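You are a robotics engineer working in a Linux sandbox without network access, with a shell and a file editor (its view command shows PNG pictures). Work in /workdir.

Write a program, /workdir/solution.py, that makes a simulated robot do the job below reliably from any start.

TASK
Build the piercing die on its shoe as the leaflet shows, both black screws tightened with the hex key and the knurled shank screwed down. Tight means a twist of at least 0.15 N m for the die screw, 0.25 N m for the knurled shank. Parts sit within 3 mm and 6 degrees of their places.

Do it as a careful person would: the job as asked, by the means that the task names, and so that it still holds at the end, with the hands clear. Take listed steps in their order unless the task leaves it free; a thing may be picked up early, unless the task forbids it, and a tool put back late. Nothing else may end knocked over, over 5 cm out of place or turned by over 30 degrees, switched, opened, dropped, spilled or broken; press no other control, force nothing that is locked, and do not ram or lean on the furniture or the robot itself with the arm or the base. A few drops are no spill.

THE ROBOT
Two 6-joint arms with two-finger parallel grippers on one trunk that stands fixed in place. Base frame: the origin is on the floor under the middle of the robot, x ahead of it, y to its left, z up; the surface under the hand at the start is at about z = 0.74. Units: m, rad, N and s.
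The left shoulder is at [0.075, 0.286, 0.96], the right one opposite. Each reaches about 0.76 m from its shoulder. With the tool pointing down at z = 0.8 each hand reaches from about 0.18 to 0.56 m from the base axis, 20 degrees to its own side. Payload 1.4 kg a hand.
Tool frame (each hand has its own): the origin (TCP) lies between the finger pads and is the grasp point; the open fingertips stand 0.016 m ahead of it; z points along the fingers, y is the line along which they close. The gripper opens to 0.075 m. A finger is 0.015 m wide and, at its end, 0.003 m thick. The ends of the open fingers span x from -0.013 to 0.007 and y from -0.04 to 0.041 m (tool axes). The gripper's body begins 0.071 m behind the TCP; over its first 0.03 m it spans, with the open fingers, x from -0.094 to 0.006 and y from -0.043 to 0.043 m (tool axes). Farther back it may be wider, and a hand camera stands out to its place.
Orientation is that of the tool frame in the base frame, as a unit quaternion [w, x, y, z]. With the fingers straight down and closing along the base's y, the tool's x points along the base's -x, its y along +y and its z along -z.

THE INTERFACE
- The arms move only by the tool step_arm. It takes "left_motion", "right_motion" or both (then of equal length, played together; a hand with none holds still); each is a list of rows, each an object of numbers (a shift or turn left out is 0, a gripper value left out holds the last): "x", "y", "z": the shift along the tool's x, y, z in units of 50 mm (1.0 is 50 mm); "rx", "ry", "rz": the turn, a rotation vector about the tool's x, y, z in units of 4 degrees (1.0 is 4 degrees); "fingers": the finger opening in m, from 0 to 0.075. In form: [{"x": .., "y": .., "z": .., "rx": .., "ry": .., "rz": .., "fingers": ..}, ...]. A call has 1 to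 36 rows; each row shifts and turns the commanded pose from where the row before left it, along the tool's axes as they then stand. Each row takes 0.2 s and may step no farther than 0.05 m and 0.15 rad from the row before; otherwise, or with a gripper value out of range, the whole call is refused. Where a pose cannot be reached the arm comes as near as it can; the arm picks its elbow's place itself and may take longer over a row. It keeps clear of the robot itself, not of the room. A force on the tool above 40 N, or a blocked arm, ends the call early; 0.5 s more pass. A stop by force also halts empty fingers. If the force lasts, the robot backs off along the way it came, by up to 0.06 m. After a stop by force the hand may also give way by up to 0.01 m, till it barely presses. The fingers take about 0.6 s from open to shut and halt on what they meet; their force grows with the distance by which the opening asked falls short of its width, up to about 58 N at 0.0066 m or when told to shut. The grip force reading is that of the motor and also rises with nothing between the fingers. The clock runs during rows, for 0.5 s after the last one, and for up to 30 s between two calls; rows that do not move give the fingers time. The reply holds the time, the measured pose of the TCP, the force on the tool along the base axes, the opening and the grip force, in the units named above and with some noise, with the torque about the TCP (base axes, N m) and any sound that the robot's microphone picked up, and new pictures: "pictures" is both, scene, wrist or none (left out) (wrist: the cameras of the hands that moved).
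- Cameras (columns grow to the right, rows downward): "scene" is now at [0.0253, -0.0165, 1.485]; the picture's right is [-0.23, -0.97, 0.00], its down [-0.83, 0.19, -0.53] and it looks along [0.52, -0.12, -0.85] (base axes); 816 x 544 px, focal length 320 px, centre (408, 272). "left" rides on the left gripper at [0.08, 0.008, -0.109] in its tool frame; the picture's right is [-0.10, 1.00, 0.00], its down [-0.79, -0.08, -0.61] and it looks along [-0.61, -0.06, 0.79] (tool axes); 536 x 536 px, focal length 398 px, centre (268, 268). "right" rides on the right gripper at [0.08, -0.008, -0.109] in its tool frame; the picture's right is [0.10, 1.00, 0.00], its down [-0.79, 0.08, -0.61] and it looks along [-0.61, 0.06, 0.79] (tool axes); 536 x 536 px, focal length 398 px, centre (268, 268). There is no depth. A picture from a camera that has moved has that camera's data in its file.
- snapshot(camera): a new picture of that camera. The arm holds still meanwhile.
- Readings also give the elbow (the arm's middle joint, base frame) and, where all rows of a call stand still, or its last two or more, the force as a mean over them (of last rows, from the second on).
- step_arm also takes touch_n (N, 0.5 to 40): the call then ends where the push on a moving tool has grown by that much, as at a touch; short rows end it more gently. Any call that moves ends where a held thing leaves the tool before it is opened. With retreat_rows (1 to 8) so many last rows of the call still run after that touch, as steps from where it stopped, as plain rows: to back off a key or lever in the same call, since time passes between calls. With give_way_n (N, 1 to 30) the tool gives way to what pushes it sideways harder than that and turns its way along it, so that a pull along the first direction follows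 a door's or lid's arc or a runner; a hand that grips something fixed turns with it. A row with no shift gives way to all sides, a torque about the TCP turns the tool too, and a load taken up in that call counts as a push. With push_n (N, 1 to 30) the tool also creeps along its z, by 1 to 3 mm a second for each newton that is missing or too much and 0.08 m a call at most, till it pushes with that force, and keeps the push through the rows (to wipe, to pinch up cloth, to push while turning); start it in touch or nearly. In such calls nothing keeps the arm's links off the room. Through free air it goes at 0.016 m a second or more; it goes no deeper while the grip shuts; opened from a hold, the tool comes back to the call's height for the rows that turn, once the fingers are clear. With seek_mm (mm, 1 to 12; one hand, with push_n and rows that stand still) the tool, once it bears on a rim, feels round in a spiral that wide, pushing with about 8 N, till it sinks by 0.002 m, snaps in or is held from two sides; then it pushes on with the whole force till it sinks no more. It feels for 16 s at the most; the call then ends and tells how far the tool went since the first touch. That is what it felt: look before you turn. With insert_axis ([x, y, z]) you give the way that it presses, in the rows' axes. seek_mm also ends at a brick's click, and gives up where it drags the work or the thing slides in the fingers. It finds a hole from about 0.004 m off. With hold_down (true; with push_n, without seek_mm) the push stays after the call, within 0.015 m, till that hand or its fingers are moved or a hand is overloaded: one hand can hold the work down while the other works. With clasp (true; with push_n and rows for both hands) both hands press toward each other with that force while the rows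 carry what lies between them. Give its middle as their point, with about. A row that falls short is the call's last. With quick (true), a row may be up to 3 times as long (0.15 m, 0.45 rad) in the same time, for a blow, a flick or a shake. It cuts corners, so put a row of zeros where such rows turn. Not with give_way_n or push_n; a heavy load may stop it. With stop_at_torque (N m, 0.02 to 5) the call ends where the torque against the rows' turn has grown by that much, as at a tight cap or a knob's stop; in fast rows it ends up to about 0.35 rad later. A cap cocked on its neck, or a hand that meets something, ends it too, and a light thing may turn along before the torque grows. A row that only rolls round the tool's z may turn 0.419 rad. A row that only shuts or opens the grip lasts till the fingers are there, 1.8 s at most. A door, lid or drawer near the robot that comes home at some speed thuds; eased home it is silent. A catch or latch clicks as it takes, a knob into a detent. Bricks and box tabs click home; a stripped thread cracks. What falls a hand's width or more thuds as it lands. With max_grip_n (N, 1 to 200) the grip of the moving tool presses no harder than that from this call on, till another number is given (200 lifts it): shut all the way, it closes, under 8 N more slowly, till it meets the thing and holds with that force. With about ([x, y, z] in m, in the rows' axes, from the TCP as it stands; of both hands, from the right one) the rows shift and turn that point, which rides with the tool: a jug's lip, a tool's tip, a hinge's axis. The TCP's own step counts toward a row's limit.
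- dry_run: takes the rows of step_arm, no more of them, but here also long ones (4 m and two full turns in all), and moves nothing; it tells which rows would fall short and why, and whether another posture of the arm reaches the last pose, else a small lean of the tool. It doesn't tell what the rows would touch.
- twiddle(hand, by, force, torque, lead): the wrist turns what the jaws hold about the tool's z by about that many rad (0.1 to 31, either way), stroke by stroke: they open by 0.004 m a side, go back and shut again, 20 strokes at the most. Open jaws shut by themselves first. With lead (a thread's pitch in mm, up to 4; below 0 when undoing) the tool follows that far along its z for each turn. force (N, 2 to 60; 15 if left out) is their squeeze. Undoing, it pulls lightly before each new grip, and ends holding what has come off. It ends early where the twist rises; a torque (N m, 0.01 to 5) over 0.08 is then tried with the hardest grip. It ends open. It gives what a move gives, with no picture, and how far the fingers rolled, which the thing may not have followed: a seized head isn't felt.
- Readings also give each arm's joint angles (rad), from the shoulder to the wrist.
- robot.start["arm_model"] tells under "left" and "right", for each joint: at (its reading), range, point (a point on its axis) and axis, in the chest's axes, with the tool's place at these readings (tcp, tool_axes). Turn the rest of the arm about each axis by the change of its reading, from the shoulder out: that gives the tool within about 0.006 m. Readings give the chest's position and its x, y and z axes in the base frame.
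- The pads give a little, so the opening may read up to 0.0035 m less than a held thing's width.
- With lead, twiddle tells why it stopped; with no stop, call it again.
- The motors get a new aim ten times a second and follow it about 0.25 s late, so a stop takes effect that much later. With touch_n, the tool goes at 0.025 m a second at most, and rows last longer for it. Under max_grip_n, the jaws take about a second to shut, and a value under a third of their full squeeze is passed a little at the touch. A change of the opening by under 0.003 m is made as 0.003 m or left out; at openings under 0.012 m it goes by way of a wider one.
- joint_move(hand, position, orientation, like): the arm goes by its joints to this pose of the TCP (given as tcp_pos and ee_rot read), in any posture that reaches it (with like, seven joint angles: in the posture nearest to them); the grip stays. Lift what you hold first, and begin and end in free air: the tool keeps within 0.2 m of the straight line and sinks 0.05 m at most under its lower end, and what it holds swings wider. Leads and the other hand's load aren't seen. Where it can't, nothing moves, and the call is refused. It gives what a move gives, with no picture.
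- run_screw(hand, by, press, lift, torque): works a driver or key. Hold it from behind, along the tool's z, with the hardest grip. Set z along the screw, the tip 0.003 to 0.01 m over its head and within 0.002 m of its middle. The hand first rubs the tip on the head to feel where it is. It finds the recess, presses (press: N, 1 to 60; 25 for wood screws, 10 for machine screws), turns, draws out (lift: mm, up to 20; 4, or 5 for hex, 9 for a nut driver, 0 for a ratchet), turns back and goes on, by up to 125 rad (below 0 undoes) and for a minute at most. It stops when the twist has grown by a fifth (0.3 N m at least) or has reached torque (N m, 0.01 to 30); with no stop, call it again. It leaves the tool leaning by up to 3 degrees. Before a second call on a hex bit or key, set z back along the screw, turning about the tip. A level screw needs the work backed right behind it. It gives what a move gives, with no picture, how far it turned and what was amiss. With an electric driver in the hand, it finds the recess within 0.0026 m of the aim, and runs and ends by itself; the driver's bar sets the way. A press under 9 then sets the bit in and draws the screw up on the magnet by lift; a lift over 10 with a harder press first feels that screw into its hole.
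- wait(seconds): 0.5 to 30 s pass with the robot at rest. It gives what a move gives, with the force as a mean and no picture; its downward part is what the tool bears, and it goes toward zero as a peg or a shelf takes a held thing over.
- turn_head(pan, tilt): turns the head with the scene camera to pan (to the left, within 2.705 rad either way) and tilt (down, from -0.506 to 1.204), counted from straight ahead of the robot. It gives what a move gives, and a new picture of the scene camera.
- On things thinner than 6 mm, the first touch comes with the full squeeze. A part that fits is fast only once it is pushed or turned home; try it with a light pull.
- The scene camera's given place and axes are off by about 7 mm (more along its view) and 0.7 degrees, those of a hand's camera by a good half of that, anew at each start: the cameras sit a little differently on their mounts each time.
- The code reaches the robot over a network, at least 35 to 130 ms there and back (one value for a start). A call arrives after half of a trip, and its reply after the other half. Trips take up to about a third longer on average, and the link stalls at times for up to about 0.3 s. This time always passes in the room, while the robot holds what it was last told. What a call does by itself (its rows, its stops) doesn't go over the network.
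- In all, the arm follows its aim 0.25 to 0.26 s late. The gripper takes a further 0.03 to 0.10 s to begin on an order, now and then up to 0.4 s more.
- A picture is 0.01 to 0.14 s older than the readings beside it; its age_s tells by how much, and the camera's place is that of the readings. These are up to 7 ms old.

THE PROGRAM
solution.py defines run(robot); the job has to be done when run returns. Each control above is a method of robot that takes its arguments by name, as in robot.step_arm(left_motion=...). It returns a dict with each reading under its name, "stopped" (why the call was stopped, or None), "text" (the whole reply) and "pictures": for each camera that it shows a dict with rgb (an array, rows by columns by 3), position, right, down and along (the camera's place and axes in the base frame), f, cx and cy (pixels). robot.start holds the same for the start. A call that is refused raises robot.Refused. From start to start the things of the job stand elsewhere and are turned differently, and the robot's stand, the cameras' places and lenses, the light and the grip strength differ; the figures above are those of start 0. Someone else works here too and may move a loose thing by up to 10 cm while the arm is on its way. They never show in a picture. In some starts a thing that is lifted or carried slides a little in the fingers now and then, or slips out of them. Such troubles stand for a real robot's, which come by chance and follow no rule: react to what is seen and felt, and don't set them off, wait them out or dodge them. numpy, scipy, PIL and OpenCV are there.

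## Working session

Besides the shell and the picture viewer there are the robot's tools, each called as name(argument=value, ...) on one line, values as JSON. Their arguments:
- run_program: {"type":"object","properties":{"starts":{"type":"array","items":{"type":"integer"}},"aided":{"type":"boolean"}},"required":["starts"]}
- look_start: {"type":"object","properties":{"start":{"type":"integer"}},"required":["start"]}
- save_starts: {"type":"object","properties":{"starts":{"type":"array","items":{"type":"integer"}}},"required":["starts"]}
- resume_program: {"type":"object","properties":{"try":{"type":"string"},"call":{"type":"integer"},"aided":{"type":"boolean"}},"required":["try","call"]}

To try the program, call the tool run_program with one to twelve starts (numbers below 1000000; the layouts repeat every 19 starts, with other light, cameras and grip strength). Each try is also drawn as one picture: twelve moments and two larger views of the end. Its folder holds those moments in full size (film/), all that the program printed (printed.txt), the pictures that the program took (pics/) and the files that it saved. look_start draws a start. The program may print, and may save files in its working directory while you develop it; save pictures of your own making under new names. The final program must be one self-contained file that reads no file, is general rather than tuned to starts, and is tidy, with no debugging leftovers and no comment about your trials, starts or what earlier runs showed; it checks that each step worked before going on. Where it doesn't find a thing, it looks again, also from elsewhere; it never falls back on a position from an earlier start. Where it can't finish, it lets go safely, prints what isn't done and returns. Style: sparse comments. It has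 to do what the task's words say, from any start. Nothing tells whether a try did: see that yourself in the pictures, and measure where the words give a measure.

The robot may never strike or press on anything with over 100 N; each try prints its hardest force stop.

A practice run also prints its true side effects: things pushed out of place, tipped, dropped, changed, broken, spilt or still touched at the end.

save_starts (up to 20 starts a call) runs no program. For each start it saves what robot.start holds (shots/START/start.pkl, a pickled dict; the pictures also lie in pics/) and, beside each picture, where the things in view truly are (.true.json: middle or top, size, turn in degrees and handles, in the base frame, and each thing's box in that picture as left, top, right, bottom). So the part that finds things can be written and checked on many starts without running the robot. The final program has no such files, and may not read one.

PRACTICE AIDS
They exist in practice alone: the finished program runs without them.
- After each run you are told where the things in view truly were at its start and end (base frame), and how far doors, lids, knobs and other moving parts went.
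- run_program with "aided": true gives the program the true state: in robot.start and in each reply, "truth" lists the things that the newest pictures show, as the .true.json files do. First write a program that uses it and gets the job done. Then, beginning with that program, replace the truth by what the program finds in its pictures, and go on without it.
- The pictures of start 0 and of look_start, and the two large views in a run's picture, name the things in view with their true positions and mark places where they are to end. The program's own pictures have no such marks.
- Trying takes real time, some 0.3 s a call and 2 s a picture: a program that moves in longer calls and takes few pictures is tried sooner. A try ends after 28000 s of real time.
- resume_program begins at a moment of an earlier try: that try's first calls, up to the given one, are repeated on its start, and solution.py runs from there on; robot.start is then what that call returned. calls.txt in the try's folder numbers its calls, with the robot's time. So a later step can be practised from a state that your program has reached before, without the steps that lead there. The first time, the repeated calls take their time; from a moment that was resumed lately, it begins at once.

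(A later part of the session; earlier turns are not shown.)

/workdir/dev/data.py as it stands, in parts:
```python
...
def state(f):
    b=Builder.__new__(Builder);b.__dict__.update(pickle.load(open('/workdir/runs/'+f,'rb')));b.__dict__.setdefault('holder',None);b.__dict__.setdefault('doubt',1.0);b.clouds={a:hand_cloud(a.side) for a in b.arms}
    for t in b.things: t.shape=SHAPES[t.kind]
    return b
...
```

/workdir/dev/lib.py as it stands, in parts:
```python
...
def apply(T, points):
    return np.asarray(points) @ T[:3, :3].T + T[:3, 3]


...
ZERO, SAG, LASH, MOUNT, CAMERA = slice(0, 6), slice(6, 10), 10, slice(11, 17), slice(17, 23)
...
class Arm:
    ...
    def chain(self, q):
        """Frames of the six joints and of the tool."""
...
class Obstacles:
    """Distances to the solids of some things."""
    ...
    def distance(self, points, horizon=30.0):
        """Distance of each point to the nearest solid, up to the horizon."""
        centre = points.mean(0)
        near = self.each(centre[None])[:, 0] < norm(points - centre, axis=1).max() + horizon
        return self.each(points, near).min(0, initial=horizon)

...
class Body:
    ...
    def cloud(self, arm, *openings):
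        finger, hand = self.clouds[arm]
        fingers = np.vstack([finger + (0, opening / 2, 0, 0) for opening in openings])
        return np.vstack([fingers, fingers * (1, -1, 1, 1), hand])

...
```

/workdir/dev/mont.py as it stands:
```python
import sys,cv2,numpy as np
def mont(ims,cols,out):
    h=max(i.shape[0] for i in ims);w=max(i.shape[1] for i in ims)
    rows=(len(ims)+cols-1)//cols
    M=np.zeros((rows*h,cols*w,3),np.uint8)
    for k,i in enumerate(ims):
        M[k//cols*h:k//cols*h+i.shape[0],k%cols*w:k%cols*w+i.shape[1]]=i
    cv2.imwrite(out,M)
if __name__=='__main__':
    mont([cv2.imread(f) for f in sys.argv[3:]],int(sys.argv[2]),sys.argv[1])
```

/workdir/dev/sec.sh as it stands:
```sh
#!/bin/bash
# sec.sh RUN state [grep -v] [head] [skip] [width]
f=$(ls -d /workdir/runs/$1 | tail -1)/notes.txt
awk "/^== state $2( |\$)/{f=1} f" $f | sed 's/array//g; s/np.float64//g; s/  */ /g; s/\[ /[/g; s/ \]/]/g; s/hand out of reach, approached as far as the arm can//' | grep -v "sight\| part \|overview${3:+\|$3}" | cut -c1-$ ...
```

```bash
cd /workdir && dev/sec.sh 051_start11 385 "miss\|host" 75 1 230
```

```text
== state 385 fit a screw
screw plan right 0.9 2.1 tilt -48 [9.18 0. 32.75] drop 0 [548.54 -174.86 6.13] to [437.37 -294.55 24.5]
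 spot screw q 1.79 1.0 share 0.78 68 [-2. -2. 0.] [0.09 -0.05 0.31 -0.25]
 grip 11.9 13.0 [1.12 0.5 0.45 -0.07 0.3 0.15]
 vantages 22 [(419, 74, 12)] barred 0
 wide 0.58 43 0.6 43
 track 2 0.6 43 [-0.71 -0.78 -0.37] slip [0.33 0.02 -0.07 0.01 -0.32 0.01] arm [-0.67 -0.83 -0.61] [0.45 0.35 1.12]
 down 2.46 -1 [-0.09 -1.69] F [-3.2 3. 6.] 1.0
 inspect screw 0.84 61 [-0.5 0.75 8.24] -0.02 [0.71, 0.74, 0.84, 0.31, 0.35] (([2.63, 7.55, 0.]), 117.0, 0)
TROUBLE the screw does not sit right
screw plan right 0.4 0.57 tilt 0 [1.5 0. 37.5] drop 0 [436.88 -293.81 47.24] to [437.37 -294.55 24.5]
 wide 0.27 55 0.73 56
 spot screw q 0.31 0.04 share 0.73 56 [1.5 0. 0.] [-1.17 0.93 -0.44 0.06]
 grip 0.0 13.0 [0.62 0.68 -0.44 0.27 -0.11 -0.36]
LOST the screw did not come between the fingers
sweep 96 9 0 0
screw plan left 0.76 0.44 tilt -72 [13.29 0. 11.16] drop 0 [333.69 -113.9 6.13] to [310.13 14.87 3.86]
 spot screw q 1.91 1.0 share 0.66 85 [-1. -1. 0.] [0.17 0.37 0.11 0.59]
 grip 4.9 8.0 [-0.95 0.9 0.01 0.14 -0.03 -0.03]
 wide 0.84 56 0.84 56
 track 1 0.84 56 [-0.68 0.64 0.07] slip [0.74 -0.05 -0.32 -0. 1.2 -0.05] arm [0. -0. -0.] [0.77 0.16 0.6]
 down 1.76 -1 [-1.67 -0.38] F [-0.8 0.5 9.6] 2.2
screw plan right 0.77 6.9 tilt 56 [-9.1 0. 36.26] drop 6 [300. 25. 6.13] to [437.37 -294.55 24.5]
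 STOP right None [('right ', "row 29 (row 29: the arm would meet the robot's body; short by 0.008 m and 0.035 rad)")] [-0.6 -0.6 1.1] 46.9
 STOP right None [('right ', "row 2 (row 2: the arm would meet the robot's body; short by 0.004 m and 0.0 rad)")] [-0.5 -5. 0.4] 46.9
 STOP right None [('right ', "row 5 (row 5: the arm would meet the robot's body; short by 0.011 m and 0.0 rad)")] [-0.2 -1.3 1.2] 46.9
TROUBLE the right arm is blocked
screw plan right 0.77 6.9 tilt 56 [-9.1 0. 36.26] drop 6 [300. 25. 6.13] to [437.37 -294.55 24.5]
 STOP right None [('right ', "row 1 (row 1: the arm would meet the robot's body; short by 0.011 m and 0.017 rad)")] [0.9 1.5 -0.6] 46.9
 STOP right None [('right ', "row 5 (row 5: the arm would meet the robot's body; short by 0.01 m and 0.0 rad)")] [-0.6 -0.4 1.3] 46.9
 STOP right None [('right ', "row 1 (row 1: the arm would meet the robot's body; short by 0.005 m and 0.0 rad)")] [1.4 3.6 -1.5] 46.9
 STOP right None [('right ', "row 1 (row 1: the arm would meet the robot's body; short by 0.012 m and 0.0 rad)")] [1.2 4.8 -1.2] 46.9
TROUBLE the right arm is blocked
screw plan right 0.77 6.9 tilt 56 [-9.1 0. 36.26] drop 6 [300. 25. 6.13] to [437.37 -294.55 24.5]
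 STOP right None [('right ', "row 2 (row 2: the arm would meet the robot's body; short by 0.007 m and 0.0 rad)")] [-1.3 -4.5 1.1] 46.9
 STOP right None [('right ', "row 4 (row 4: the arm would meet the robot's body; short by 0.012 m and 0.0 rad)")] [0. -0.6 1.2] 46.9
 STOP right None [('right ', "row 1 (row 1: the arm would meet the robot's body; short by 0.005 m and 0.0 rad)")] [0.7 4.5 -0.2] 46.9
 STOP right None [('right ', "row 1 (row 1: the arm would meet the robot's body; short by 0.01 m and 0.0 rad)")] [0.5 4. -1.1] 46.9
TROUBLE the right arm is blocked
screw plan right 0.77 6.9 tilt 56 [-9.1 0. 36.26] drop 6 [300. 25. 6.13] to [437.37 -294.55 24.5]
 STOP right None [('right ', "row 4 (row 4: the arm would meet the robot's body; short by 0.01 m and 0.0 rad)")] [0.2 -0.2 1.6] 46.9
 STOP right None [('right ', "row 1 (row 1: the arm would meet the robot's body; short by 0.008 m and 0.0 rad)")] [1.4 4.7 -1.4] 46.9
 STOP right None [('right ', "row 1 (row 1: the arm would meet the robot's body; short by 0.011 m and 0.0 rad)")] [1. 3.8 -1.5] 46.9
 STOP right None [('right ', "row 4 (row 4: the arm would meet the robot's body; short by 0.01 m and 0.0 rad)")] [-1.1 -0.4 1.] 46.9
 STOP right None [('right ', "row 1 (row 1: the arm would meet the robot's body; short by 0.005 m and 0.0 rad)")] [1.3 5. -1.2] 46.9
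TROUBLE the right arm is blocked
screw plan right 0.77 6.9 tilt 56 [-9.1 0. 36.26] drop 6 [300. 25. 6.13] to [437.37 -294.55 24.5]
 STOP right None [('right ', "row 1 (row 1: the arm would meet the robot's body; short by 0.011 m and 0.0 rad)")] [0.3 0.4 -0.1] 46.9
 STOP right None [('right ', "row 4 (row 4: the arm would meet the robot's body; short by 0.011 m and 0.0 rad)")] [-0.5 -0.4 1.] 46.9
 STOP right None [('right ', "row 1 (row 1: the arm would meet the robot's body; short by 0.006 m and 0.0 rad)")] [0.9 5.5 -1.2] 46.9
 STOP right None [('right ', "row 1 (row 1: the arm would meet the robot's body; short by 0.01 m and 0.0 rad)")] [1. 3. -0.5] 46.9
TROUBLE the right arm is blocked
screw plan right 0.77 6.9 tilt 56 [-9.1 0. 36.26] drop 6 [300. 25. 6.13] to [437.37 -294.55 24.5]
 STOP right None [('right ', "row 4 (row 4: the arm would meet the robot's body; short by 0.01 m and 0.0 rad)")] [-1.2 -2.4 0.1] 46.9
 STOP right None [('right ', "row 1 (row 1: the arm would meet the robot's body; short by 0.004 m and 0.0 rad)")] [0.8 1. 0.9] 46.9
 STOP right None [('right ', "row 4 (row 4: the arm would meet the robot's body; short by 0.007 m and 0.0 rad)")] [-0.7 -0.5 0.4] 46.9
TROUBLE the right arm is blocked
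screw plan left 3.08 1.58 tilt -32 [7.1 0. 35.03] drop 4 [300. 25. 6.13] to [388.87 -11.89 6.]
 spot screw q 1.99 1.0 share 0.67 67 [0. -2. 0.] [-0.16 0.09 0.07 -0.52]
 wide 0.86 58 0.88 58
 aside [4. 4. 4. 0.]
 grip 11.2 13.0 [-0.01 -0.38 0.23 0.15 0.26 0.15]
 STOP left stopped in row 4 (left hand): the force on the tool passed its limit at 43 N (the readings are from after the stop) (hand on the robot's body); the commanded pose is now the measured one [] [-1.7 2.5 -5.] 11.2
 STOP left stopped in row 2 (left hand): the force on the tool passed its limit at 44 N (the readings are from after the stop) (hand on the robot's body); the commanded pose is now the measured one [] [-0.9 1.5 -7.7] 11.2
 STOP left None [('left ', "row 1 (row 1: the arm would meet the robot's body; short by 0.008 m and 0.0 rad)")] [3.2 -3.2 -22.4] 10.5
 STOP left stopped in row 2 (left hand): the force on the tool passed its limit at 58 N (the readings are from after the stop) (hand on the robot's body); the commanded pose is now the measured one [] [-2. 2.1 -12.2] 10.5
 STOP left None [('left ', "row 1 (row 1: the arm would meet the robot's body; short by 0.008 m and 0.0 rad)")] [4.4 -3.9 -25.6] 10.5
 STOP left stopped in row 2 (left hand): the force on the tool passed its limit at 42 N (the readings are from after the stop) (hand on the robot's body); the commanded pose is now the measured one [] [0.7 1.6 -9.2] 10.5
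 STOP left None [('left ', "row 1 (row 1: the arm would meet the robot's body; short by 0.008 m and 0.0 rad)")] [4.3 -4. -25.4] 10.5
TROUBLE the left arm is blocked
 STOP left stopped in row 2 (left hand): the force on the tool passed its limit at 47 N (the readings are from after the stop) (hand on the robot's body); the commanded pose is now the measured one [] [-1.7 1.2 -11.] 10.5
 STOP left stopped in row 2 (left hand): the force on the tool passed its limit at 40 N (the readings are from after the stop) (hand on the robot's body); the commanded pose is now the measured one [('left ', "row 1 (row 1: the ar
 STOP left stopped in row 3 (left hand): the force on the tool passed its limit at 60 N (the readings are from after the stop) (hand on the robot's body); the commanded pose is now the measured one [] [0.8 -1.5 -8.2] 10.5
 STOP left None [('left ', "row 1 (row 1: the arm would meet the robot's body; short by 0.007 m and 0.0 rad)")] [5.4 -5.7 -35.1] 10.5
 STOP left stopped in row 2 (left hand): the force on the tool passed its limit at 46 N (the readings are from after the stop) (hand on the robot's body); the commanded pose is now the measured one [] [0.2 0.6 -11.2] 10.5
```

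```bash
cd /workdir && cat src/m1_arm.py; grep -n "trunk" src/*.py; cat dev/data.py
```

```text
# ---------------------------------------------------------------- arms

WRIST = np.array([44, 0, 166.3])
UPPER, FORE, CRANK = 264.0, np.hypot(245, 60), np.arctan2(245, 60)
JOINT_AXES = (2, 1, 1, 1, 0, 2)
LINK_MASS = np.array([0, 1.0, 0.8, 0.4, 0, 0.9])
# Slices of a finger along the tool's z: (z, lowest x, thickness). Its straight edge is at x = 7.
FINGER = np.array([(16, -3, 3), (0, -19, 6.5), (-20, -38, 14), (-35, -56, 24), (-45, -76, 33), (-60, -94, 36)])
# An arm's errors: joint zeros, sag of joints 2 to 5, backlash of joint 1, shoulder pose, camera pose.
ZERO, SAG, LASH, MOUNT, CAMERA = slice(0, 6), slice(6, 10), 10, slice(11, 17), slice(17, 23)
ERROR_MEAN = np.r_[np.zeros(6), rad([0.05, 0.22, 0.4, 1.5]), rad(0.06), 0, 0, 2, 0, rad(-0.55), np.zeros(7)]
ERROR_SPREAD = np.r_[rad([1.8] * 6), rad([0.1, 0.15, 0.4, 0.8]), rad(0.03),
                     5, 5, 5, rad([0.4, 0.4, 0.01]), 5, 5, 5, rad([0.6] * 3)]


class Arm:
    """Kinematics of one arm, with a model of how its true pose differs from its readings."""

    def __init__(self, name, start):
        self.name = name
        self.side = 1 if name == 'left' else -1
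        self.base = np.array([60, 300.0 * self.side, 220])
        swing = sorted((2.583 * self.side, -3.019 * self.side))
        self.low = np.array([swing[0], -1.536, 0.45, -1.536, -1.536, -2.059])
        self.high = np.array([swing[1], 2.059, 2.95, 1.536, 1.536, 2.059])
        self.error = ERROR_MEAN.copy()
        self.slack, self.astray = 0.0, np.zeros(3)
        self.q = self.wood = None
        self.read(start)
        self.command = self.reading
        self.opening = self.width
        self.mount = inverse(self.reading) @ camera_frame(start['pictures'][name])

    def read(self, reply):
        w, x, y, z = reply[self.name + '_ee_rot']
        self.reading = frame(Rotation.from_quat([x, y, z, w]).as_matrix(),
                             1000 * np.array(reply[self.name + '_tcp_pos']) - BENCH)
        self.force = np.array(reply[self.name + '_contact_force'])
        self.torque = np.array(reply[self.name + '_ft_torque'])
        self.width = 1000 * reply[self.name + '_gripper_width']
        q = self.solve(self.reading)
        if self.q is not None:
            self.slack = np.clip(self.slack - (q[0] - self.q[0]) / ERROR_MEAN[LASH], -1, 1)
        self.q = q

    def chain(self, q):
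        """Frames of the six joints and of the tool."""
        frames = [shift(*self.base) @ rot_z(q[0])]
        for step in (shift(20) @ rot_y(q[1]), shift(z=UPPER) @ rot_y(q[2] - np.pi / 2),
                     shift(245, 0, 60) @ rot_y(q[3] - np.pi / 2), shift(z=-74) @ rot_x(q[4]),
                     rot_z(q[5]), DOWN @ shift(*WRIST)):
            frames.append(frames[-1] @ step)
        return np.array(frames)

    def solve(self, T, straightest=0.0):
        """Joint angles for one pose or many; the arm is stretched toward those that are too far."""
        x, y, z = np.moveaxis(T[..., :3, 3] - T[..., :3, :3] @ WRIST - self.base, -1, 0)
        swing = np.arctan2(y, x)
        R = np.moveaxis(T[..., :3, :3] * (-1, 1, -1), (-2, -1), (0, 1))
        out, across = np.cos(swing) * R[0] + np.sin(swing) * R[1], np.cos(swing) * R[1] - np.sin(swing) * R[0]
        pitch = np.arctan2(out[2], R[2, 2])
        r, z = np.hypot(x, y) - 20 + 74 * np.sin(pitch), z + 74 * np.cos(pitch)
        bend = np.arccos(np.clip((r * r + z * z - UPPER ** 2 - FORE ** 2) / (2 * UPPER * FORE), -1, np.cos(straightest)))
        shoulder = np.arctan2(r, z) - np.arctan2(FORE * np.sin(bend), UPPER + FORE * np.cos(bend))
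        elbow = bend - CRANK + np.pi / 2
        return np.stack([swing, shoulder, elbow, pitch - shoulder - elbow + np.pi,
                         np.arcsin(np.clip(-across[2], -1, 1)), np.arctan2(across[0], across[1])], -1)

    def load(self, q):
        """Gravity's torque on each joint in N m."""
        F = self.chain(q)
        p = F[:, :3, 3]
        centres = np.array([p[0], (p[1] + p[2]) / 2, (p[2] + p[3]) / 2, p[4], p[4], p[5] - 46 * F[5, :3, 2]])
        mass = np.cumsum(LINK_MASS[::-1])[::-1]
        lever = np.cumsum((centres * LINK_MASS[:, None])[::-1], 0)[::-1] - mass[:, None] * p[:6]
        axes = F[range(6), :3, JOINT_AXES]
        return 0.0098 * (lever[:, 0] * axes[:, 1] - lever[:, 1] * axes[:, 0])

    def deflection(self, load, slack):
        d = self.error[ZERO].copy()
        d[1:5] += self.error[SAG] * load[1:5]
        d[0] += self.error[LASH] * slack
        return d

    def stand(self):
        return shift(*self.base + self.astray) @ twist(self.error[MOUNT]) @ shift(*-self.base)

    def true_chain(self, q, slack):
        return self.stand() @ self.chain(q + self.deflection(self.load(q), slack))

    @property
    def pose(self):
        return self.true_chain(self.q, self.slack)[6]

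    @property
    def eye(self):
        """The camera's pose in the tool frame."""
        return self.mount @ twist(self.error[CAMERA])

    def joints_for(self, T):
        """The joint readings at which the tool is truly at T, or as near as they allow."""
        q = self.solve(inverse(self.stand()) @ T, self.low[2] + self.error[2] + CRANK - np.pi / 2)
        return np.clip(q - self.deflection(self.load(q - self.deflection(self.load(q), 0)), 0), self.low, self.high)

    def nearest(self, T):
        return T if self.margin(T) >= 0 else self.true_chain(self.joints_for(T), 0)[6]

    def margin(self, T):
        """How far the joints stay from their limits at one pose or many: in rad, or in dm of reach."""
        q = self.solve(inverse(self.stand()) @ T) - self.error[ZERO]
        room = np.minimum(q - self.low, self.high - q)
        return np.minimum(room.min(-1), room[..., 2] * (0.27 + 0.64 * abs(room[..., 2])))

    def camera_jacobian(self, q, slack):
        """The camera's pose, and its motion in its own frame for a change of each error."""
        F = self.true_chain(q, slack)
        camera = F[6] @ self.eye
        back = inverse(camera)
        joints = np.array([adjoint(back @ F[i])[:, 3 + JOINT_AXES[i]] for i in range(6)]).T
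        return camera, np.c_[joints, joints[:, 1:5] * self.load(q)[1:5], joints[:, 0] * slack,
                             adjoint(back @ shift(*self.base)), np.eye(6)]

    def skeleton(self, T):
        """Spheres (x, y, z, radius) that cover the arm at a tool pose."""
        F = self.chain(self.solve(T))
        knots = np.vstack([F[1:3, :3, 3], apply(F[2], (60, 0, 60)), F[3:5, :3, 3],
                           apply(F[6], [(88, 0, -114), (-44, 0, -70), (-5, 0, 0)])])
        columns = (*knots.T, (76, 82, 72, 68, 62, 20, 58, 38))
        return np.transpose([np.interp(np.arange(0, 7.1, 0.2), range(8), column) for column in columns])

    def around(self, swing, radius, z, tilt=0.0, roll=0.0):
        """Tool pose in cylinder coordinates about the shoulder; angles in degrees."""
        return (flat(*self.base[:2], rad(swing)) @ shift(radius, 0, z) @ rot_y(-rad(tilt))
                @ rot_z(rad(roll)) @ DOWN)

    def arc(self, A, B):
        """Poses from A to B that swing about the shoulder and turn each wrist joint evenly."""
        ends = []
        for T in (A, B):
            q = self.solve(T)
            local = apply(rot_z(-q[0]), T[:3, 3] - self.base)
            ends.append(np.r_[local, q[0], q[1] + q[2] + q[3] - np.pi, q[4], q[5]])
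        change = ends[1] - ends[0]
        count = int(max(norm(change[:3]) + 500 * abs(change[3]), 300 * abs(change[3:]).sum()) / 25) + 1
        path = []
        for t in np.arange(1, count + 1) / count:
            x, y, z, swing, pitch, lean, roll = ends[0] + t * change
            path.append(shift(*self.base) @ rot_z(swing) @ shift(x, y, z) @ rot_y(pitch) @ rot_x(lean)
                        @ rot_z(roll) @ DOWN)
        return path
src/m3_things.py:130:    'trunk': Shape([Solid(45, 116, (260, 850), 'grey', at=shift(38)), Solid(110, 800, 110, 'grey'),
src/m4c_scene.py:26:        view.hide(SHAPES['trunk'].solids[0].vertices)
src/m4d_parts.py:60:                self.paint(labels, apply(thing.pose, solid.vertices), 0, 14 if thing.kind == 'trunk' else 3)
src/m5_body.py:39:        self.things = [Thing('trunk', np.eye(4))]
from lib import *
import glob
from mont import mont
def load(f):
    d=pickle.load(open(f,'rb'))
    arms={n:Arm(n,d['start']) for n in('left','right')};V=[]
    for n,p,q,sl,w in d['views']:
        a=arms.get(n)
        if a: a.q,a.slack,a.width=q,sl,w
        V.append(View(p,a))
    T={}
    for L in d['truth']:
        for t in L or []: T[(t['name'],tuple(np.round(t['centre'],2)))]=t
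    return arms,V,list(T.values())
def ortho(v,x0,x1,y0,y1,z,s):
    x,y=np.meshgrid(np.arange(x1,x0,-s),np.arange(y1,y0,-s),indexing='ij')
    return sample(v.rgb,v.project(np.dstack([x,y,0*x+z])))[:,:,::-1].copy()
class Run:
    def __init__(s,f):
        if not f.endswith('pkl'): f=sorted(glob.glob(f'/workdir/runs/{f}/log.pkl'))[-1]
        s.d=d=pickle.load(open(f,'rb'));s.arms={n:Arm(n,d['start']) for n in('left','right')}
        for a,e in zip(s.arms.values(),d['err']): a.error=e
        s.things=[Thing(*t) for t in d['things']];s.truth=list((d['truth'] or {}).values())
        s.pics=[l for l in d['log'] if l[0] in('pic','cal')]
    def view(s,l):
        if isinstance(l,int): l=s.pics[l]
        a=s.arms[l[1]];a.q,a.slack,a.width=l[4:7];p=dict(s.d['start']['pictures'][l[1]],rgb=l[3]);v=View(p,a);v.tag=l[2];return v
    def thing(s,k): return [t for t in s.things if t.kind==k][0]
def overlay(v,things,centre=None,half=60,s=4,others=(),gamma=.8):
    im=np.clip((v.rgb[:,:,::-1]/255.)**gamma*255,0,255).astype(np.uint8)
    c=np.array([268,268]) if centre is None else np.clip(v.project(centre).astype(int),half,536-half)
    if centre is None: half=268
    im=cv2.resize(im[c[1]-half:c[1]+half,c[0]-half:c[0]+half],None,fx=s,fy=s,interpolation=cv2.INTER_CUBIC)
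    for t in things:
        P=edge_points(v,t,t.pose,others)[0]
        for p in v.project(apply(t.pose,P)): cv2.circle(im,tuple(np.round(((p-c+half+.5)*s-.5)*8).astype(int).tolist()),7,(0,255,0),-1,cv2.LINE_AA,3)
    return im
Arm.astray=np.zeros(3)
def state(f):
    b=Builder.__new__(Builder);b.__dict__.update(pickle.load(open('/workdir/runs/'+f,'rb')));b.__dict__.setdefault('holder',None);b.__dict__.setdefault('doubt',1.0);b.clouds={a:hand_cloud(a.side) for a in b.arms}
    for t in b.things: t.shape=SHAPES[t.kind]
    return b
def tilt_of(h): return round(np.degrees(np.arctan2(h.pose[0,2],-h.pose[2,2])))
def layout_dir(n): return '019_start1' if n==1 else f'024_start{n}' if n in(0,3,4,6,7,8,9) else f'025_start{n}'
def layout(n):
    b=layout0(n)
    for t in b.things: t.shape=SHAPES[t.kind]
    r=Run(layout_dir(n));b.views=[r.view(l) for l in r.pics];b.locate_leaflet(b.views);b.truth=r.truth
    b.bench[b.bench[:,0]>b.bench[:,0].mean(),0]-=45
    return b
def layout0(n): return state(layout_dir(n)+'/'+sorted(glob.glob(f'/workdir/runs/{layout_dir(n)}/state*.pkl'))[0].split('/')[-1])
exec('KIND='+open('/workdir/dev/x_common.py').read().split('KIND=')[1].split('def finish')[0])

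def fresh(n):
    import re
    for d in sorted(glob.glob('/workdir/runs/0[4-9]*_start*')+glob.glob('/workdir/runs/1*_start*'),reverse=True):
        if int(d.split('start')[1])%19==n and int(d.split('/')[-1][:3])>=47 and os.path.exists(d+'/log.pkl') and (S:=glob.glob(d+'/state*.pkl')):
            return state(min(S,key=lambda f:int(re.findall(r'state(\d+)',f)[0]))[len('/workdir/runs/'):])
    return layout(n)
```

View /workdir/runs/051_start11/film.png

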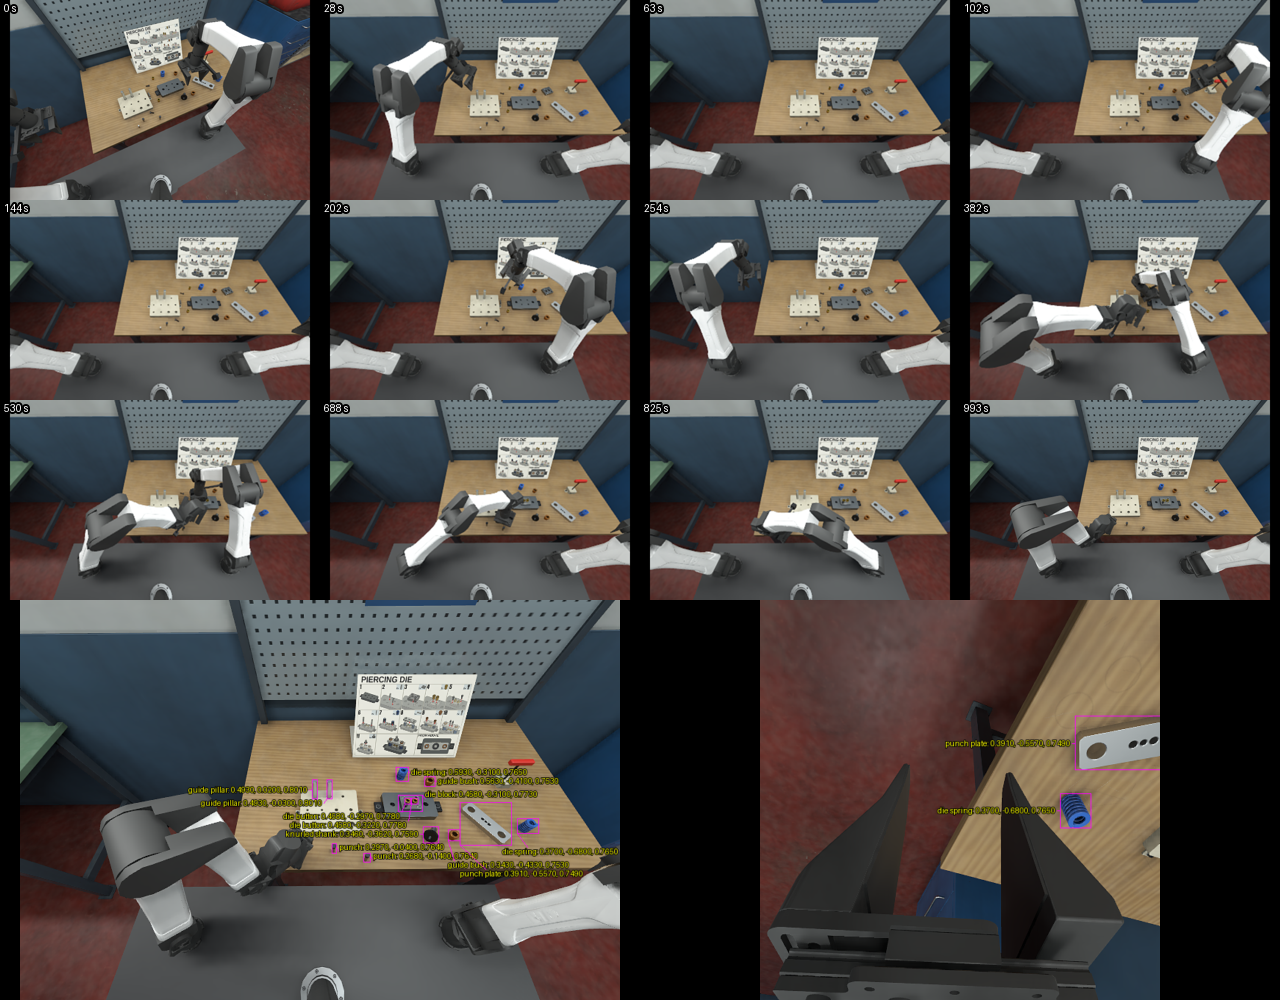

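```bash
cd /workdir && sed -n 100,215p src/m3_things.py; sed -n '480,486p;555,566p' runs/051_start11/calls.txt | cut -c1-400; ls runs/051_start11 | head -30
```

```text
RACK_HOLES = ((-75, 55, 8.4), (-25, 55, 8.4), (25, 55, 5.4), (75, 55, 5.4), (-75, 0, 5.4), (-25, 0, 5.4),
              (25, 0, 4), (75, 0, 4), (-50, -55, 4.4), (0, -55, 8.4), (50, -55, 8.4))
LEAN = shift(z=4) @ rot_y(np.pi / 6)


def holes(places, radius):
    return [(x, y, radius) for x, y in places]


SHAPES = {
    'shoe': drilled((180, 100), 6, 25, 'grey', holes(PILLARS, 9) + holes(PINS, 5.9) + holes(SCREWS, 4.85),
                    clamps(104, (28, 40), 8, 'grey')),
    'rack': drilled((200, 165), 4, 25, 'cream', RACK_HOLES, clamps(111, (22, 22), 5, 'cream')),
    'block': drilled((68, 56), 3, 16, 'grey', holes(PINS, 6.1) + holes(SCREWS, 4.9) + holes(PUNCHES, 9.1)),
    'plate': drilled((160, 50), 5, 18, 'bright', holes(PILLARS, 13.1) + holes(PUNCHES, 6.1) + [(0, 0, 5.1)]),
    'pin': turned((35, 10, 'steel')),
    'button': turned((16, 16, 'brass'), (9, 19, 'brass'), bore=10.5),
    'screw': turned((21, 8, 'black'), (8, 13, 'black')),
    'pillar': turned((110, 16, 'polished')),
    'spring': turned((50, 32, 'blue'), bore=18),
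    'bush': turned((18, 24, 'bronze'), (9, 30, 'bronze'), bore=17),
    'punch': turned((37, 10, 'steel'), (10, 14, 'black')),
    'shank': turned((16, 7, 'black'), (10, 44, 'black'), (37, 20, 'steel')),
    'stand': drilled((50, 50), 3, 25, 'cream', [(0, 0, 4.4)], clamps(35, (20, 20), 4, 'cream')),
    'key': Shape([Solid(0, 100, 6.75, 'black', sides=6), Solid(100, 118, (80, 18), 'red', 3, 2.5)]),
    'leaflet': Shape([Solid(0, 300, (150, 423), 'cream', at=LEAN @ shift(74)), Solid(0, 4, (300, 423), 'cream', at=shift(149))]),
    'card': Shape([Solid(-1, 0, (297, 420), 'cream', chamfer=0)]),
    'die': Shape([Solid(25, 116, (160, 50), 'grey')]),
    'hand': Shape([Solid(-85, -45, (104, 96), 'black', at=shift(-44)), Solid(-215, -85, 80, 'black', at=shift(-44)),
                   Solid(-130, -98, (110, 50), 'black', at=shift(50))]),
    'trunk': Shape([Solid(45, 116, (260, 850), 'grey', at=shift(38)), Solid(110, 800, 110, 'grey'),
                    *[Solid(110, 260, 120, 'grey', at=shift(60, y)) for y in (-300, 300)]]),
}


PARTS = {'pin': 2, 'block': 1, 'button': 2, 'screw': 2, 'pillar': 2, 'spring': 2, 'plate': 1, 'bush': 2, 'punch': 2,
         'shank': 1, 'key': 1}
REVERSIBLE = ('pin', 'pillar', 'spring')
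# How far from upright a part comes to rest on a flat top, in degrees.
RESTS = {'pin': (0, 90), 'block': (0,), 'button': (0, 85, 180), 'screw': (81, 180), 'pillar': (90,),
         'spring': (0, 90), 'plate': (0,), 'bush': (0, 81, 180), 'punch': (0, 87), 'shank': (108,), 'key': (90,)}


def resting(kind, tilt):
    """Pose of a part that rests at the origin."""
    T = (rot_x if kind == 'key' else rot_y)(rad(tilt)) @ shift(z=-SHAPES[kind].height / 2)
    return shift(z=-apply(T, SHAPES[kind].vertices)[:, 2].min()) @ T


class Thing:
    seat = None

    def __init__(self, kind, pose):
        self.kind, self.shape, self.pose = kind, SHAPES[kind], pose
        self.firm = kind not in PARTS

    @property
    def middle(self):
        return apply(self.pose, UP * self.shape.height / 2)

    @property
    def top(self):
        """Height of the level face on which a part may lie, or None."""
        if self.firm and self.kind in ('shoe', 'rack', 'block', 'plate'):
            return self.pose[2, 3] + self.shape.holes[0, 2]


def whole_hand(arm):
    """A hand with its fingers, as a thing that may be in the way of a view."""
    hand, fingers = Thing('hand', arm.pose), []
    for z, side in product(range(16, -56, -6), (-1, 1)):
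        low, thick = (np.interp(5 - z, -FINGER[:, 0], FINGER[:, i]) for i in (1, 2))
        fingers.append(Solid(z - 8, z + 2, (11 - low, thick + 3), 'black',
                             at=shift((7 + low) / 2, side * (arm.width + thick + 1) / 2)))
    hand.shape = Shape(hand.shape.solids + fingers)
    return hand


class Obstacles:
    """Distances to the solids of some things."""

    def __init__(self, things):
        solids = [(t.pose @ s.pose, s) for t in things for s in t.shape.solids]
        self.back = np.array([inverse(T)[:3] for T, _ in solids]).reshape(-1, 3, 4)
        self.half = np.array([s.half for _, s in solids]).reshape(-1, 3, 1)
        self.round = np.array([s.round for _, s in solids], bool)

    def each(self, points, chosen=slice(None)):
        back, half, is_round = self.back[chosen], self.half[chosen], self.round[chosen]
        local = abs(back[:, :, :3] @ points.T + back[:, :, 3:])
        local[is_round, 0] = np.hypot(local[is_round, 0], local[is_round, 1])
        local[is_round, 1] = 0
        local -= half
        return np.where(local.max(1) > 0, np.sqrt((np.maximum(local, 0) ** 2).sum(1)), local.max(1))

    def distance(self, points, horizon=30.0):
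        """Distance of each point to the nearest solid, up to the horizon."""
        centre = points.mean(0)
        near = self.each(centre[None])[:, 0] < norm(points - centre, axis=1).max() + horizon
        return self.each(points, near).min(0, initial=horizon)

    def hidden(self, points, eye):
        """Which points lie behind a solid, seen from the eye."""
        start = self.back[:, :, :3] @ points.T + self.back[:, :, 3:]
        ray = self.back[:, :, :3] @ unit(eye - points).T
        ray[abs(ray) < 1e-9] = 1e-9
        half = self.half - 0.9
        a, b = (-half - start) / ray, (half - start) / ray
        enter, leave = np.minimum(a, b), np.maximum(a, b)
        s, r = start[self.round, :2], ray[self.round, :2]
        square = (r * r).sum(1)
        nearest = -(s * r).sum(1) / square
        room = nearest ** 2 - ((s * s).sum(1) - half[self.round, 0] ** 2) / square
        chord = np.where(room > 0, np.sqrt(abs(room)), -1)
        enter[self.round, 0], leave[self.round, 0] = nearest - chord, nearest + chord
        return (np.maximum(enter.max(1), 0) < np.minimum(leave.min(1), norm(eye - points, axis=1))).any(0)
480 703.5 s step_arm
481 704.5 s step_arm
482 705.3 s step_arm
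483 706.1 s step_arm
484 707.1 s step_arm
485 708.2 s step_arm
486 725.9 s step_arm
555 961.2 s step_arm
556 962.1 s step_arm
557 963.1 s step_arm
558 963.9 s step_arm
559 964.8 s step_arm
560 965.8 s step_arm
561 967.2 s step_arm
562 968.3 s wait
563 969.3 s step_arm
564 970.5 s wait
565 971.3 s step_arm
566 972.4 s wait
calls.txt
film
film.png
log.pkl
notes.txt
pics
printed.txt
shots
solution.py
state209.pkl
state244.pkl
state288.pkl
state319.pkl
state350.pkl
state385.pkl
state586.pkl
```

```bash
cd /workdir/dev && export OMP_NUM_THREADS=1 OPENBLAS_NUM_THREADS=1 && cat > d9.py <<'E'
from data import *
np.set_printoptions(precision=1,suppress=True,linewidth=170)
b=state('051_start11/state586.pkl')
a=b.arms[0]
print(a.pose, a.reading, np.degrees(a.q))
tr=Obstacles([b.things[0]]);print(b.things[0].kind,b.things[0].pose)
for nm,T in (('true',a.pose),('read',a.reading)):
    c=b.cloud(a,10);P=apply(T,c[:,:3]);d=tr.distance(P,200)-c[:,3]
    i=np.argsort(d)[:5];print(nm,d[i],c[i],P[i])
F=a.chain(a.q);print(F[:,:3,3])
print([ (t.kind,t.middle) for t in b.things if t.kind in('shoe','rack')])
print(np.degrees(a.error[:6]),a.error[MOUNT])
E
python d9.py; grep -n "body" ../runs/0[45]*/notes.txt | cut -c1-60 | awk -F: '{print $1}' | uniq -c; sed -n 1,40p ../src/m4b_calib.py
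```

```text
[[ -0.5   0.6   0.6 293.2]
 [  0.4   0.8  -0.5  43.1]
 [ -0.8   0.   -0.6  45.8]
 [  0.    0.    0.    1. ]] [[ -0.5   0.6   0.6 292.5]
 [  0.4   0.8  -0.5  56.3]
 [ -0.8   0.   -0.6  30.2]
 [  0.    0.    0.    1. ]] [-51.   22.4 156.4 -47.5  11.1   6.5]
trunk [[1. 0. 0. 0.]
 [0. 1. 0. 0.]
 [0. 0. 1. 0.]
 [0. 0. 0. 1.]]
true [-3.1 11.  18.2 25.3 29.2] [[  88.     8.  -114.    20.8]
 [  75.     8.  -114.    12.6]
 [  60.     8.  -114.    12.4]
 [  45.     8.  -114.    12.3]
 [ -44.     0.  -175.    48.8]] [[185.6 139.2  43.1]
 [191.7 134.3  53.5]
 [198.6 128.7  65.5]
 [205.6 123.1  77.6]
 [203.5 113.9 185.4]]
read [-2.8 10.1 17.7 23.6 25.2] [[  88.     8.  -114.    20.8]
 [  75.     8.  -114.    12.6]
 [  60.     8.  -114.    12.4]
 [ -44.     0.  -175.    48.8]
 [  45.     8.  -114.    12.3]] [[184.4 151.5  37.5]
 [190.8 146.   47.4]
 [198.1 139.6  58.8]
 [206.7 116.4 177.1]
 [205.5 133.2  70.2]]
[[ 60.  300.  220. ]
 [ 72.6 284.5 220. ]
 [136.  206.2 464. ]
 [177.  155.7 220.3]
 [212.  112.5 171.5]
 [212.  112.5 171.5]
 [292.5  56.3  30.2]]
[('shoe', array([ 454.9, -317.9,   12.5])), ('rack', array([443.3, -38.2,  12.5]))]
[-1.2 -0.1 -0.6 -3.9 -0.4  1.9] [-2.1  3.1  3.9  0.  -0.  -0. ]
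     11 ../runs/050_start11/notes.txt
     36 ../runs/051_start11/notes.txt


# ---------------------------------------------------------------- calibration

FINGERTIPS = np.array([(6.0, -39.0, 16.0), (6.0, 39.0, 16.0)])


def find_fingertips(views):
    """Pixels of the open fingertips: the tops of the two shapes that are dark in every view."""
    arm = views[0].arm
    grey = np.percentile([cv2.cvtColor(view.rgb, cv2.COLOR_RGB2GRAY) for view in views], 80, axis=0)
    tips = []
    for column, row in views[0].pixels(apply(inverse(arm.mount), FINGERTIPS)).astype(int):
        patch = cv2.resize(grey[row - 45:row + 60, column - 50:column + 50].astype(np.float32), None, fx=4, fy=4)
        dark = (patch < (np.percentile(patch, 3) + np.median(patch[:120])) / 2).astype(np.uint8)
        _, labels = cv2.connectedComponents(dark)
        if not labels[-1].any():
            return None
        rows, columns = np.nonzero(labels == np.bincount(labels[-1])[1:].argmax() + 1)
        top = rows.min()
        tips.append((column - 50.4 + columns[rows < top + 12].mean() / 4, row - 45.4 + top / 4))
    return np.array(tips)


class Calibration:
    """Fits the arms' errors and the places of the fixed things to all sightings of them."""

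    def __init__(self, arms, fixtures):
        self.arms, self.fixtures = arms, fixtures
        self.sightings, self.tips = [], []
        self.spread = np.r_[ERROR_SPREAD, ERROR_SPREAD, [30, 30, 0.1] * len(fixtures)]
        self.covariance = np.diag(self.spread ** 2)

    def columns(self, arm):
        first = len(ERROR_MEAN) * self.arms.index(arm)
        return slice(first, first + len(ERROR_MEAN))

    def jacobian(self, arm, q, slack, thing, seen):
        camera, by_error = arm.camera_jacobian(q, slack)
        J = np.zeros((6, len(self.spread)))
```

```bash
cd /workdir && dev/sec.sh 051_start12 1536 "miss\|host" 60 1 200; dev/sec.sh 051_start12 225 "miss\|host" 14 1 200
```

```text
== state 1536 fit a bush
bush plan right 16.6 1.96 tilt -32 [9.43 0. 33.43] drop 3 [669.14 -504.34 13.5] to [503.46 -21.57 75.]
 spot bush q 2.03 1.0 share 0.49 146 [11. -3.5 0.] [0.74 -0.02 -1.96 0.14]
 aside [0. 4. 3. 0.]
TROUBLE the right hand does not get to its place
bush plan right 8.27 1.95 tilt -24 [5.84 0. 33.44] drop 6 [687.06 -509.06 14.36] to [503.46 -21.57 75.]
 lag right [-1.42 10.9 3.33] [0.52 -3.05 -1.54] None
 spot bush q 1.87 0.96 share 0.37 124 [-3. -1.5 0.] [-0.04 -0.42 -0.49 1.19]
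 aside [0. 2. 0. 0.]
 STOP right stopped in row 8 (right hand): the force on the tool passed its limit at 40 N (the readings are from after the stop); the commanded pose is now the measured one [] [1.8 -0.3 -1.7] 43.6
 STOP right stopped in row 2 (right hand): the force on the tool passed its limit at 40 N (the readings are from after the stop); the commanded pose is now the measured one [] [6.9 -0.7 -4.8] 43.6
 STOP right stopped in row 2 (right hand): the force on the tool passed its limit at 40 N (the readings are from after the stop); the commanded pose is now the measured one [] [-16. 1.5 -2.7] 43.6
 STOP right stopped in row 3 (right hand): the force on the tool passed its limit at 40 N (the readings are from after the stop); the commanded pose is now the measured one [] [7.2 -0.7 -2.5] 43.6
 STOP right stopped in row 3 (right hand): the force on the tool passed its limit at 40 N (the readings are from after the stop); the commanded pose is now the measured one [] [-7. 1. -3.5] 43.6
 STOP right stopped in row 3 (right hand): the force on the tool passed its limit at 40 N (the readings are from after the stop); the commanded pose is now the measured one [] [-1.9 0.4 -0.6] 43.6
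 STOP right stopped in row 3 (right hand): the force on the tool passed its limit at 40 N (the readings are from after the stop); the commanded pose is now the measured one [] [7.9 -0.6 -2.] 43.6
 STOP right stopped in row 4 (right hand): the force on the tool passed its limit at 40 N (the readings are from after the stop); the commanded pose is now the measured one [] [4.4 0.5 -4.3] 43.6
 STOP right stopped in row 3 (right hand): the force on the tool passed its limit at 40 N (the readings are from after the stop); the commanded pose is now the measured one [] [-4.1 -0.2 -2.8] 43.6
TROUBLE the right hand does not get to its place
bush plan right 8.06 2.08 tilt -16 [4.47 0. 32.16] drop 6 [684.06 -510.56 14.36] to [503.46 -21.57 75.]
 STOP right stopped in row 13 (right hand): the force on the tool passed its limit at 40 N (the readings are from after the stop); the commanded pose is now the measured one [] [2.1 -0.5 -3.1] 63.6
 lag right [1.48 -6.92 -3.38] [0.69 -1.15 -1.15] None
 spot bush q 2.36 1.0 share 0.46 124 [0.5 2. 0.] [0.77 0.25 0.42 -0.14]
 aside [4. 4. 4. 4.]
 blocked [-5.66 3.44 -12.47] [3.8 1.24 4.] [0.1 1.9 7.4]
TROUBLE the right hand lands on something
bush plan right 10.85 2.12 tilt -32 [7.1 0. 32.53] drop 6 [685.72 -508.19 14.57] to [503.46 -21.57 75.]
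 spot bush q 2.24 0.97 share 0.56 113 [-0.5 -7. 0.] [0.15 -0.1 -0.35 0.54]
 aside [0. 4. 3. 0.]
 STOP right stopped in row 2 (right hand): the force on the tool passed its limit at 40 N (the readings are from after the stop); the commanded pose is now the measured one [] [2.9 -0.7 -3.6] 37.2
 grip 0.0 30.0 [1.31 -3.04 -2.06 2.06 0.33 1.26]
LOST the bush did not come between the fingers
 STOP right stopped in row 12 (right hand): the force on the tool passed its limit at 40 N (the readings are from after the stop); the commanded pose is now the measured one [] [-1.7 3. -2.7] 75.0
 lag right [3.72 4.34 -13.58] [-0.23 0.5 -1.61] None
 settle 2 [0.7 -0.4 0.4] [0. 0.06 -0.05]
sweep 53 10 4 0
bush plan right 10.22 2.25 tilt 40 [-5.92 0. 33.39] drop 6 [678.56 -517.27 13.5] to [503.46 -21.57 75.]
 spot bush q 2.21 0.98 share 0.55 91 [2.5 0.5 0.] [0.49 -0.46 -0.03 -0.05]
 wide 0.47 181 0.47 184
 grip 28.0 30.0 [1.83 -0.08 -0.07 0.05 0.38 -0.12]
 vantages 100 [(300, 127, 13)] barred 0
 wide 0.22 180 0.22 181
 track 2 0.22 180 [-0.2 1.05 1.97] slip [-0.46 0.07 -0.47 0.02 -0.88 -0.01] arm [0. 0. 0.] [0.49 0.36 0.34]
 down 32.92 26.43 [4.01 4.43] F [-1.1 0.1 4.3] -0.1
 wide 0.26 180 0.26 180
 track 2 0.26 180 [2.71 2.3 0.52] slip [-1.53 0.28 0.96 0.08 0.63 -0.07] arm [0. 0. 0.] [0.59 1.82 0.65]
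 foot [8.1 4.89 -0.97]
 PECK 0.0 0.0 inf
 wide 0.23 184 0.26 178
 track 2 0.26 178 [2.93 1.4 1.44] slip [-2.39 -0.6 -0.05 0.14 -1.48 -0.1] arm [0. 0. 0.] [0.46 0.37 0.33]
 down 33.86 28.18 [2.5 3.04] F [-3. -2.2 4.3] -0.2
 PECK -0.0 0.0 inf
 down 33.02 23.35 [6.86 4.72] F [-0.8 -0.4 6.3] 1.0
 PECK -0.41 1.75 inf
 down 33.42 26.36 [3.62 3.29] F [-0.3 1.2 6.9] 0.4
 PECK -1.72 0.52 inf
 down 34.01 28.9 [3.2 2.85] F [-0.4 0.1 5.] 0.2
 PECK -1.31 -1.23 inf
 down 33.22 27.47 [3.46 2.98] F [0.4 1.5 3.8] -1.3
 PECK 0.41 -1.75 inf
== state 225 fit a pin
pin plan left 1.38 1.79 tilt 40 [-5.92 0. 37.39] drop 3 [619.94 259.72 17.5] to [520.19 -57.19 5.]
 spot pin q 2.86 1.0 share 0.76 51 [0. -1. 0.] [0.46 0.25 0.02 -0.01]
TROUBLE the left hand has no clear path
pin plan left 1.36 1.79 tilt 40 [-5.92 0. 37.39] drop 3 [620.63 259.1 17.51] to [520.19 -57.19 5.]
 spot pin q 2.81 1.0 share 0.79 52 [0. 1. 0.] [0.18 0.03 -0.11 -0.01]
TROUBLE the left hand has no clear path
pin plan left 2.29 2.42 tilt 56 [-8.28 0. 35.39] drop 3 [620.89 260.14 17.45] to [520.19 -57.19 5.]
 spot pin q 2.91 1.0 share 0.86 56 [2. -2. 0.] [0.16 -0.24 -0.16 0.03]
 wide 0.87 62 0.86 63
 grip 8.4 10.0 [-1.4 0.81 0.06 0.12 0.01 0.1]
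 vantages 100 [(341, -155, 16), (276, -85, 23)] barred 1
 wide 0.87 77 0.88 77
 track 3 0.87 77 [-3.37 2.12 2.83] slip [-0.42 -0.15 -3.73 0.03 1.2 -0.04] arm [-0.86 -0.34 0.37] [0.4 0.27 0.26]
```

View /workdir/runs/051_start12/film.png

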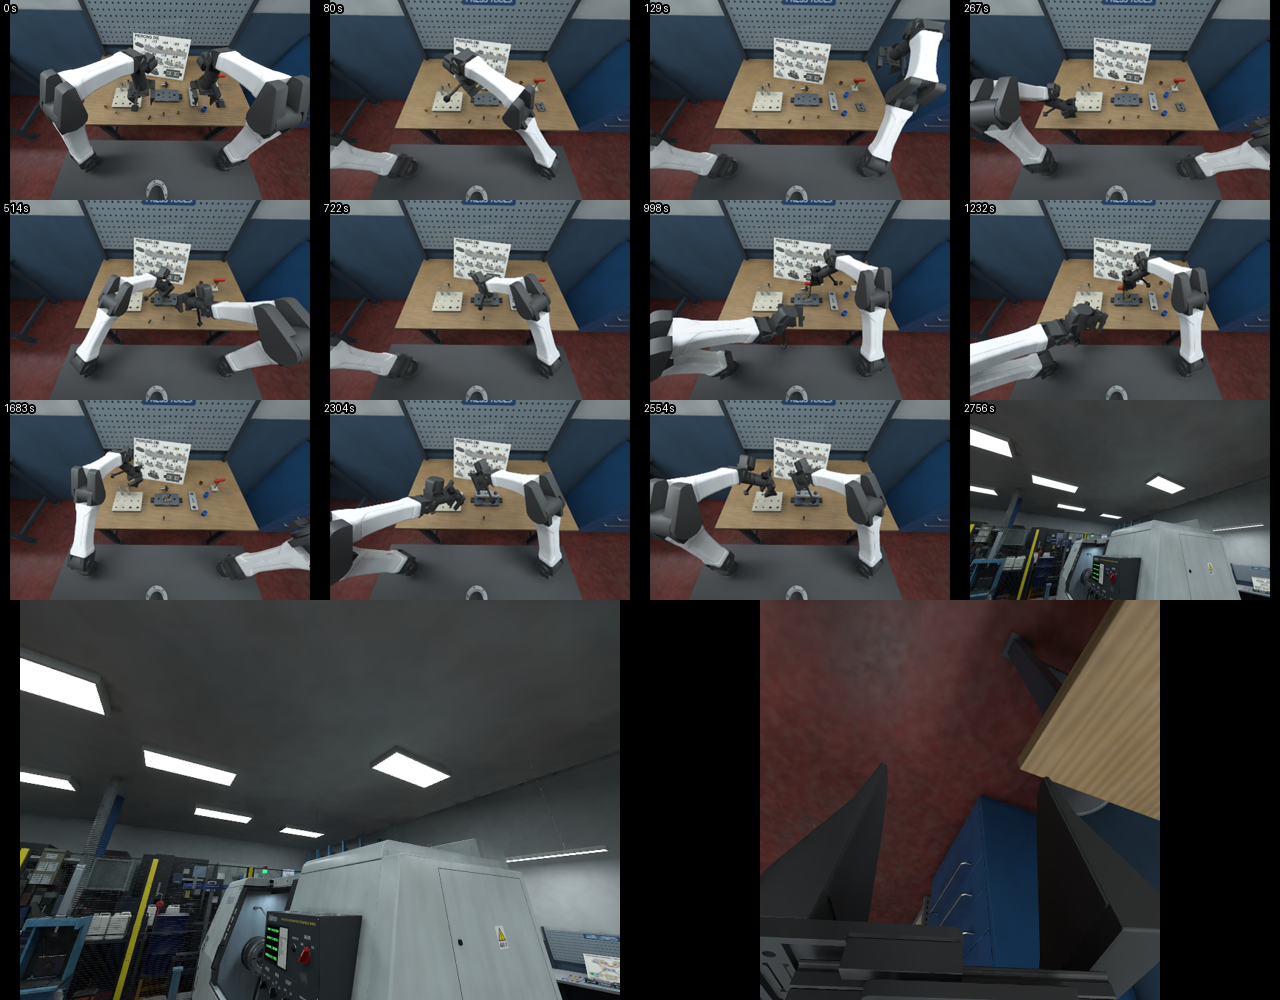

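```bash
cd /workdir/dev && cat sh.py; ls ../runs/051_start12/shots/*.png | awk -F/ '{print $NF}' | awk -F_ '$1>=1536' | head -24 | tr '\n' ' '; python sh.py 051_start12 spot,track 1536 1760
```

```text
import sys,glob,cv2
from mont import mont
d=sorted(glob.glob(f'/workdir/runs/{sys.argv[1]}'))[-1];pat=sys.argv[2] if len(sys.argv)>2 else '';lo,hi=(int(a) for a in sys.argv[3:5]) if len(sys.argv)>4 else (0,1e9)
F=[f for f in sorted(glob.glob(d+'/shots/*.png')) if any(p in f.split('/')[-1] for p in pat.split(',')) and lo<=int(f.split('/')[-1][:4])<=hi][:16]
mont([cv2.imread(f) for f in F],4 if len(F)>6 or len(F)==4 else min(3,len(F)),'/workdir/v/a.png');print(len(F))
1536_234_seat.png 1536_235_seat.png 1542_236_spot.png 1560_237_spot.png 1589_238_spot.png 1596_239_spot.png 1649_240_spot.png 1653_241_spot.png 1669_242_track.png 1669_243_track.png 1679_244_nohost.png 1679_245_track.png 1679_246_track.png 1684_247_track.png 1684_248_track.png 1737_249_nohost.png 1737_250_track.png 1737_251_track.png 1764_252_track.png 1764_253_track.png 1769_254_track.png 1769_255_track.png 1805_256_track.png 1805_257_track.png 14
```

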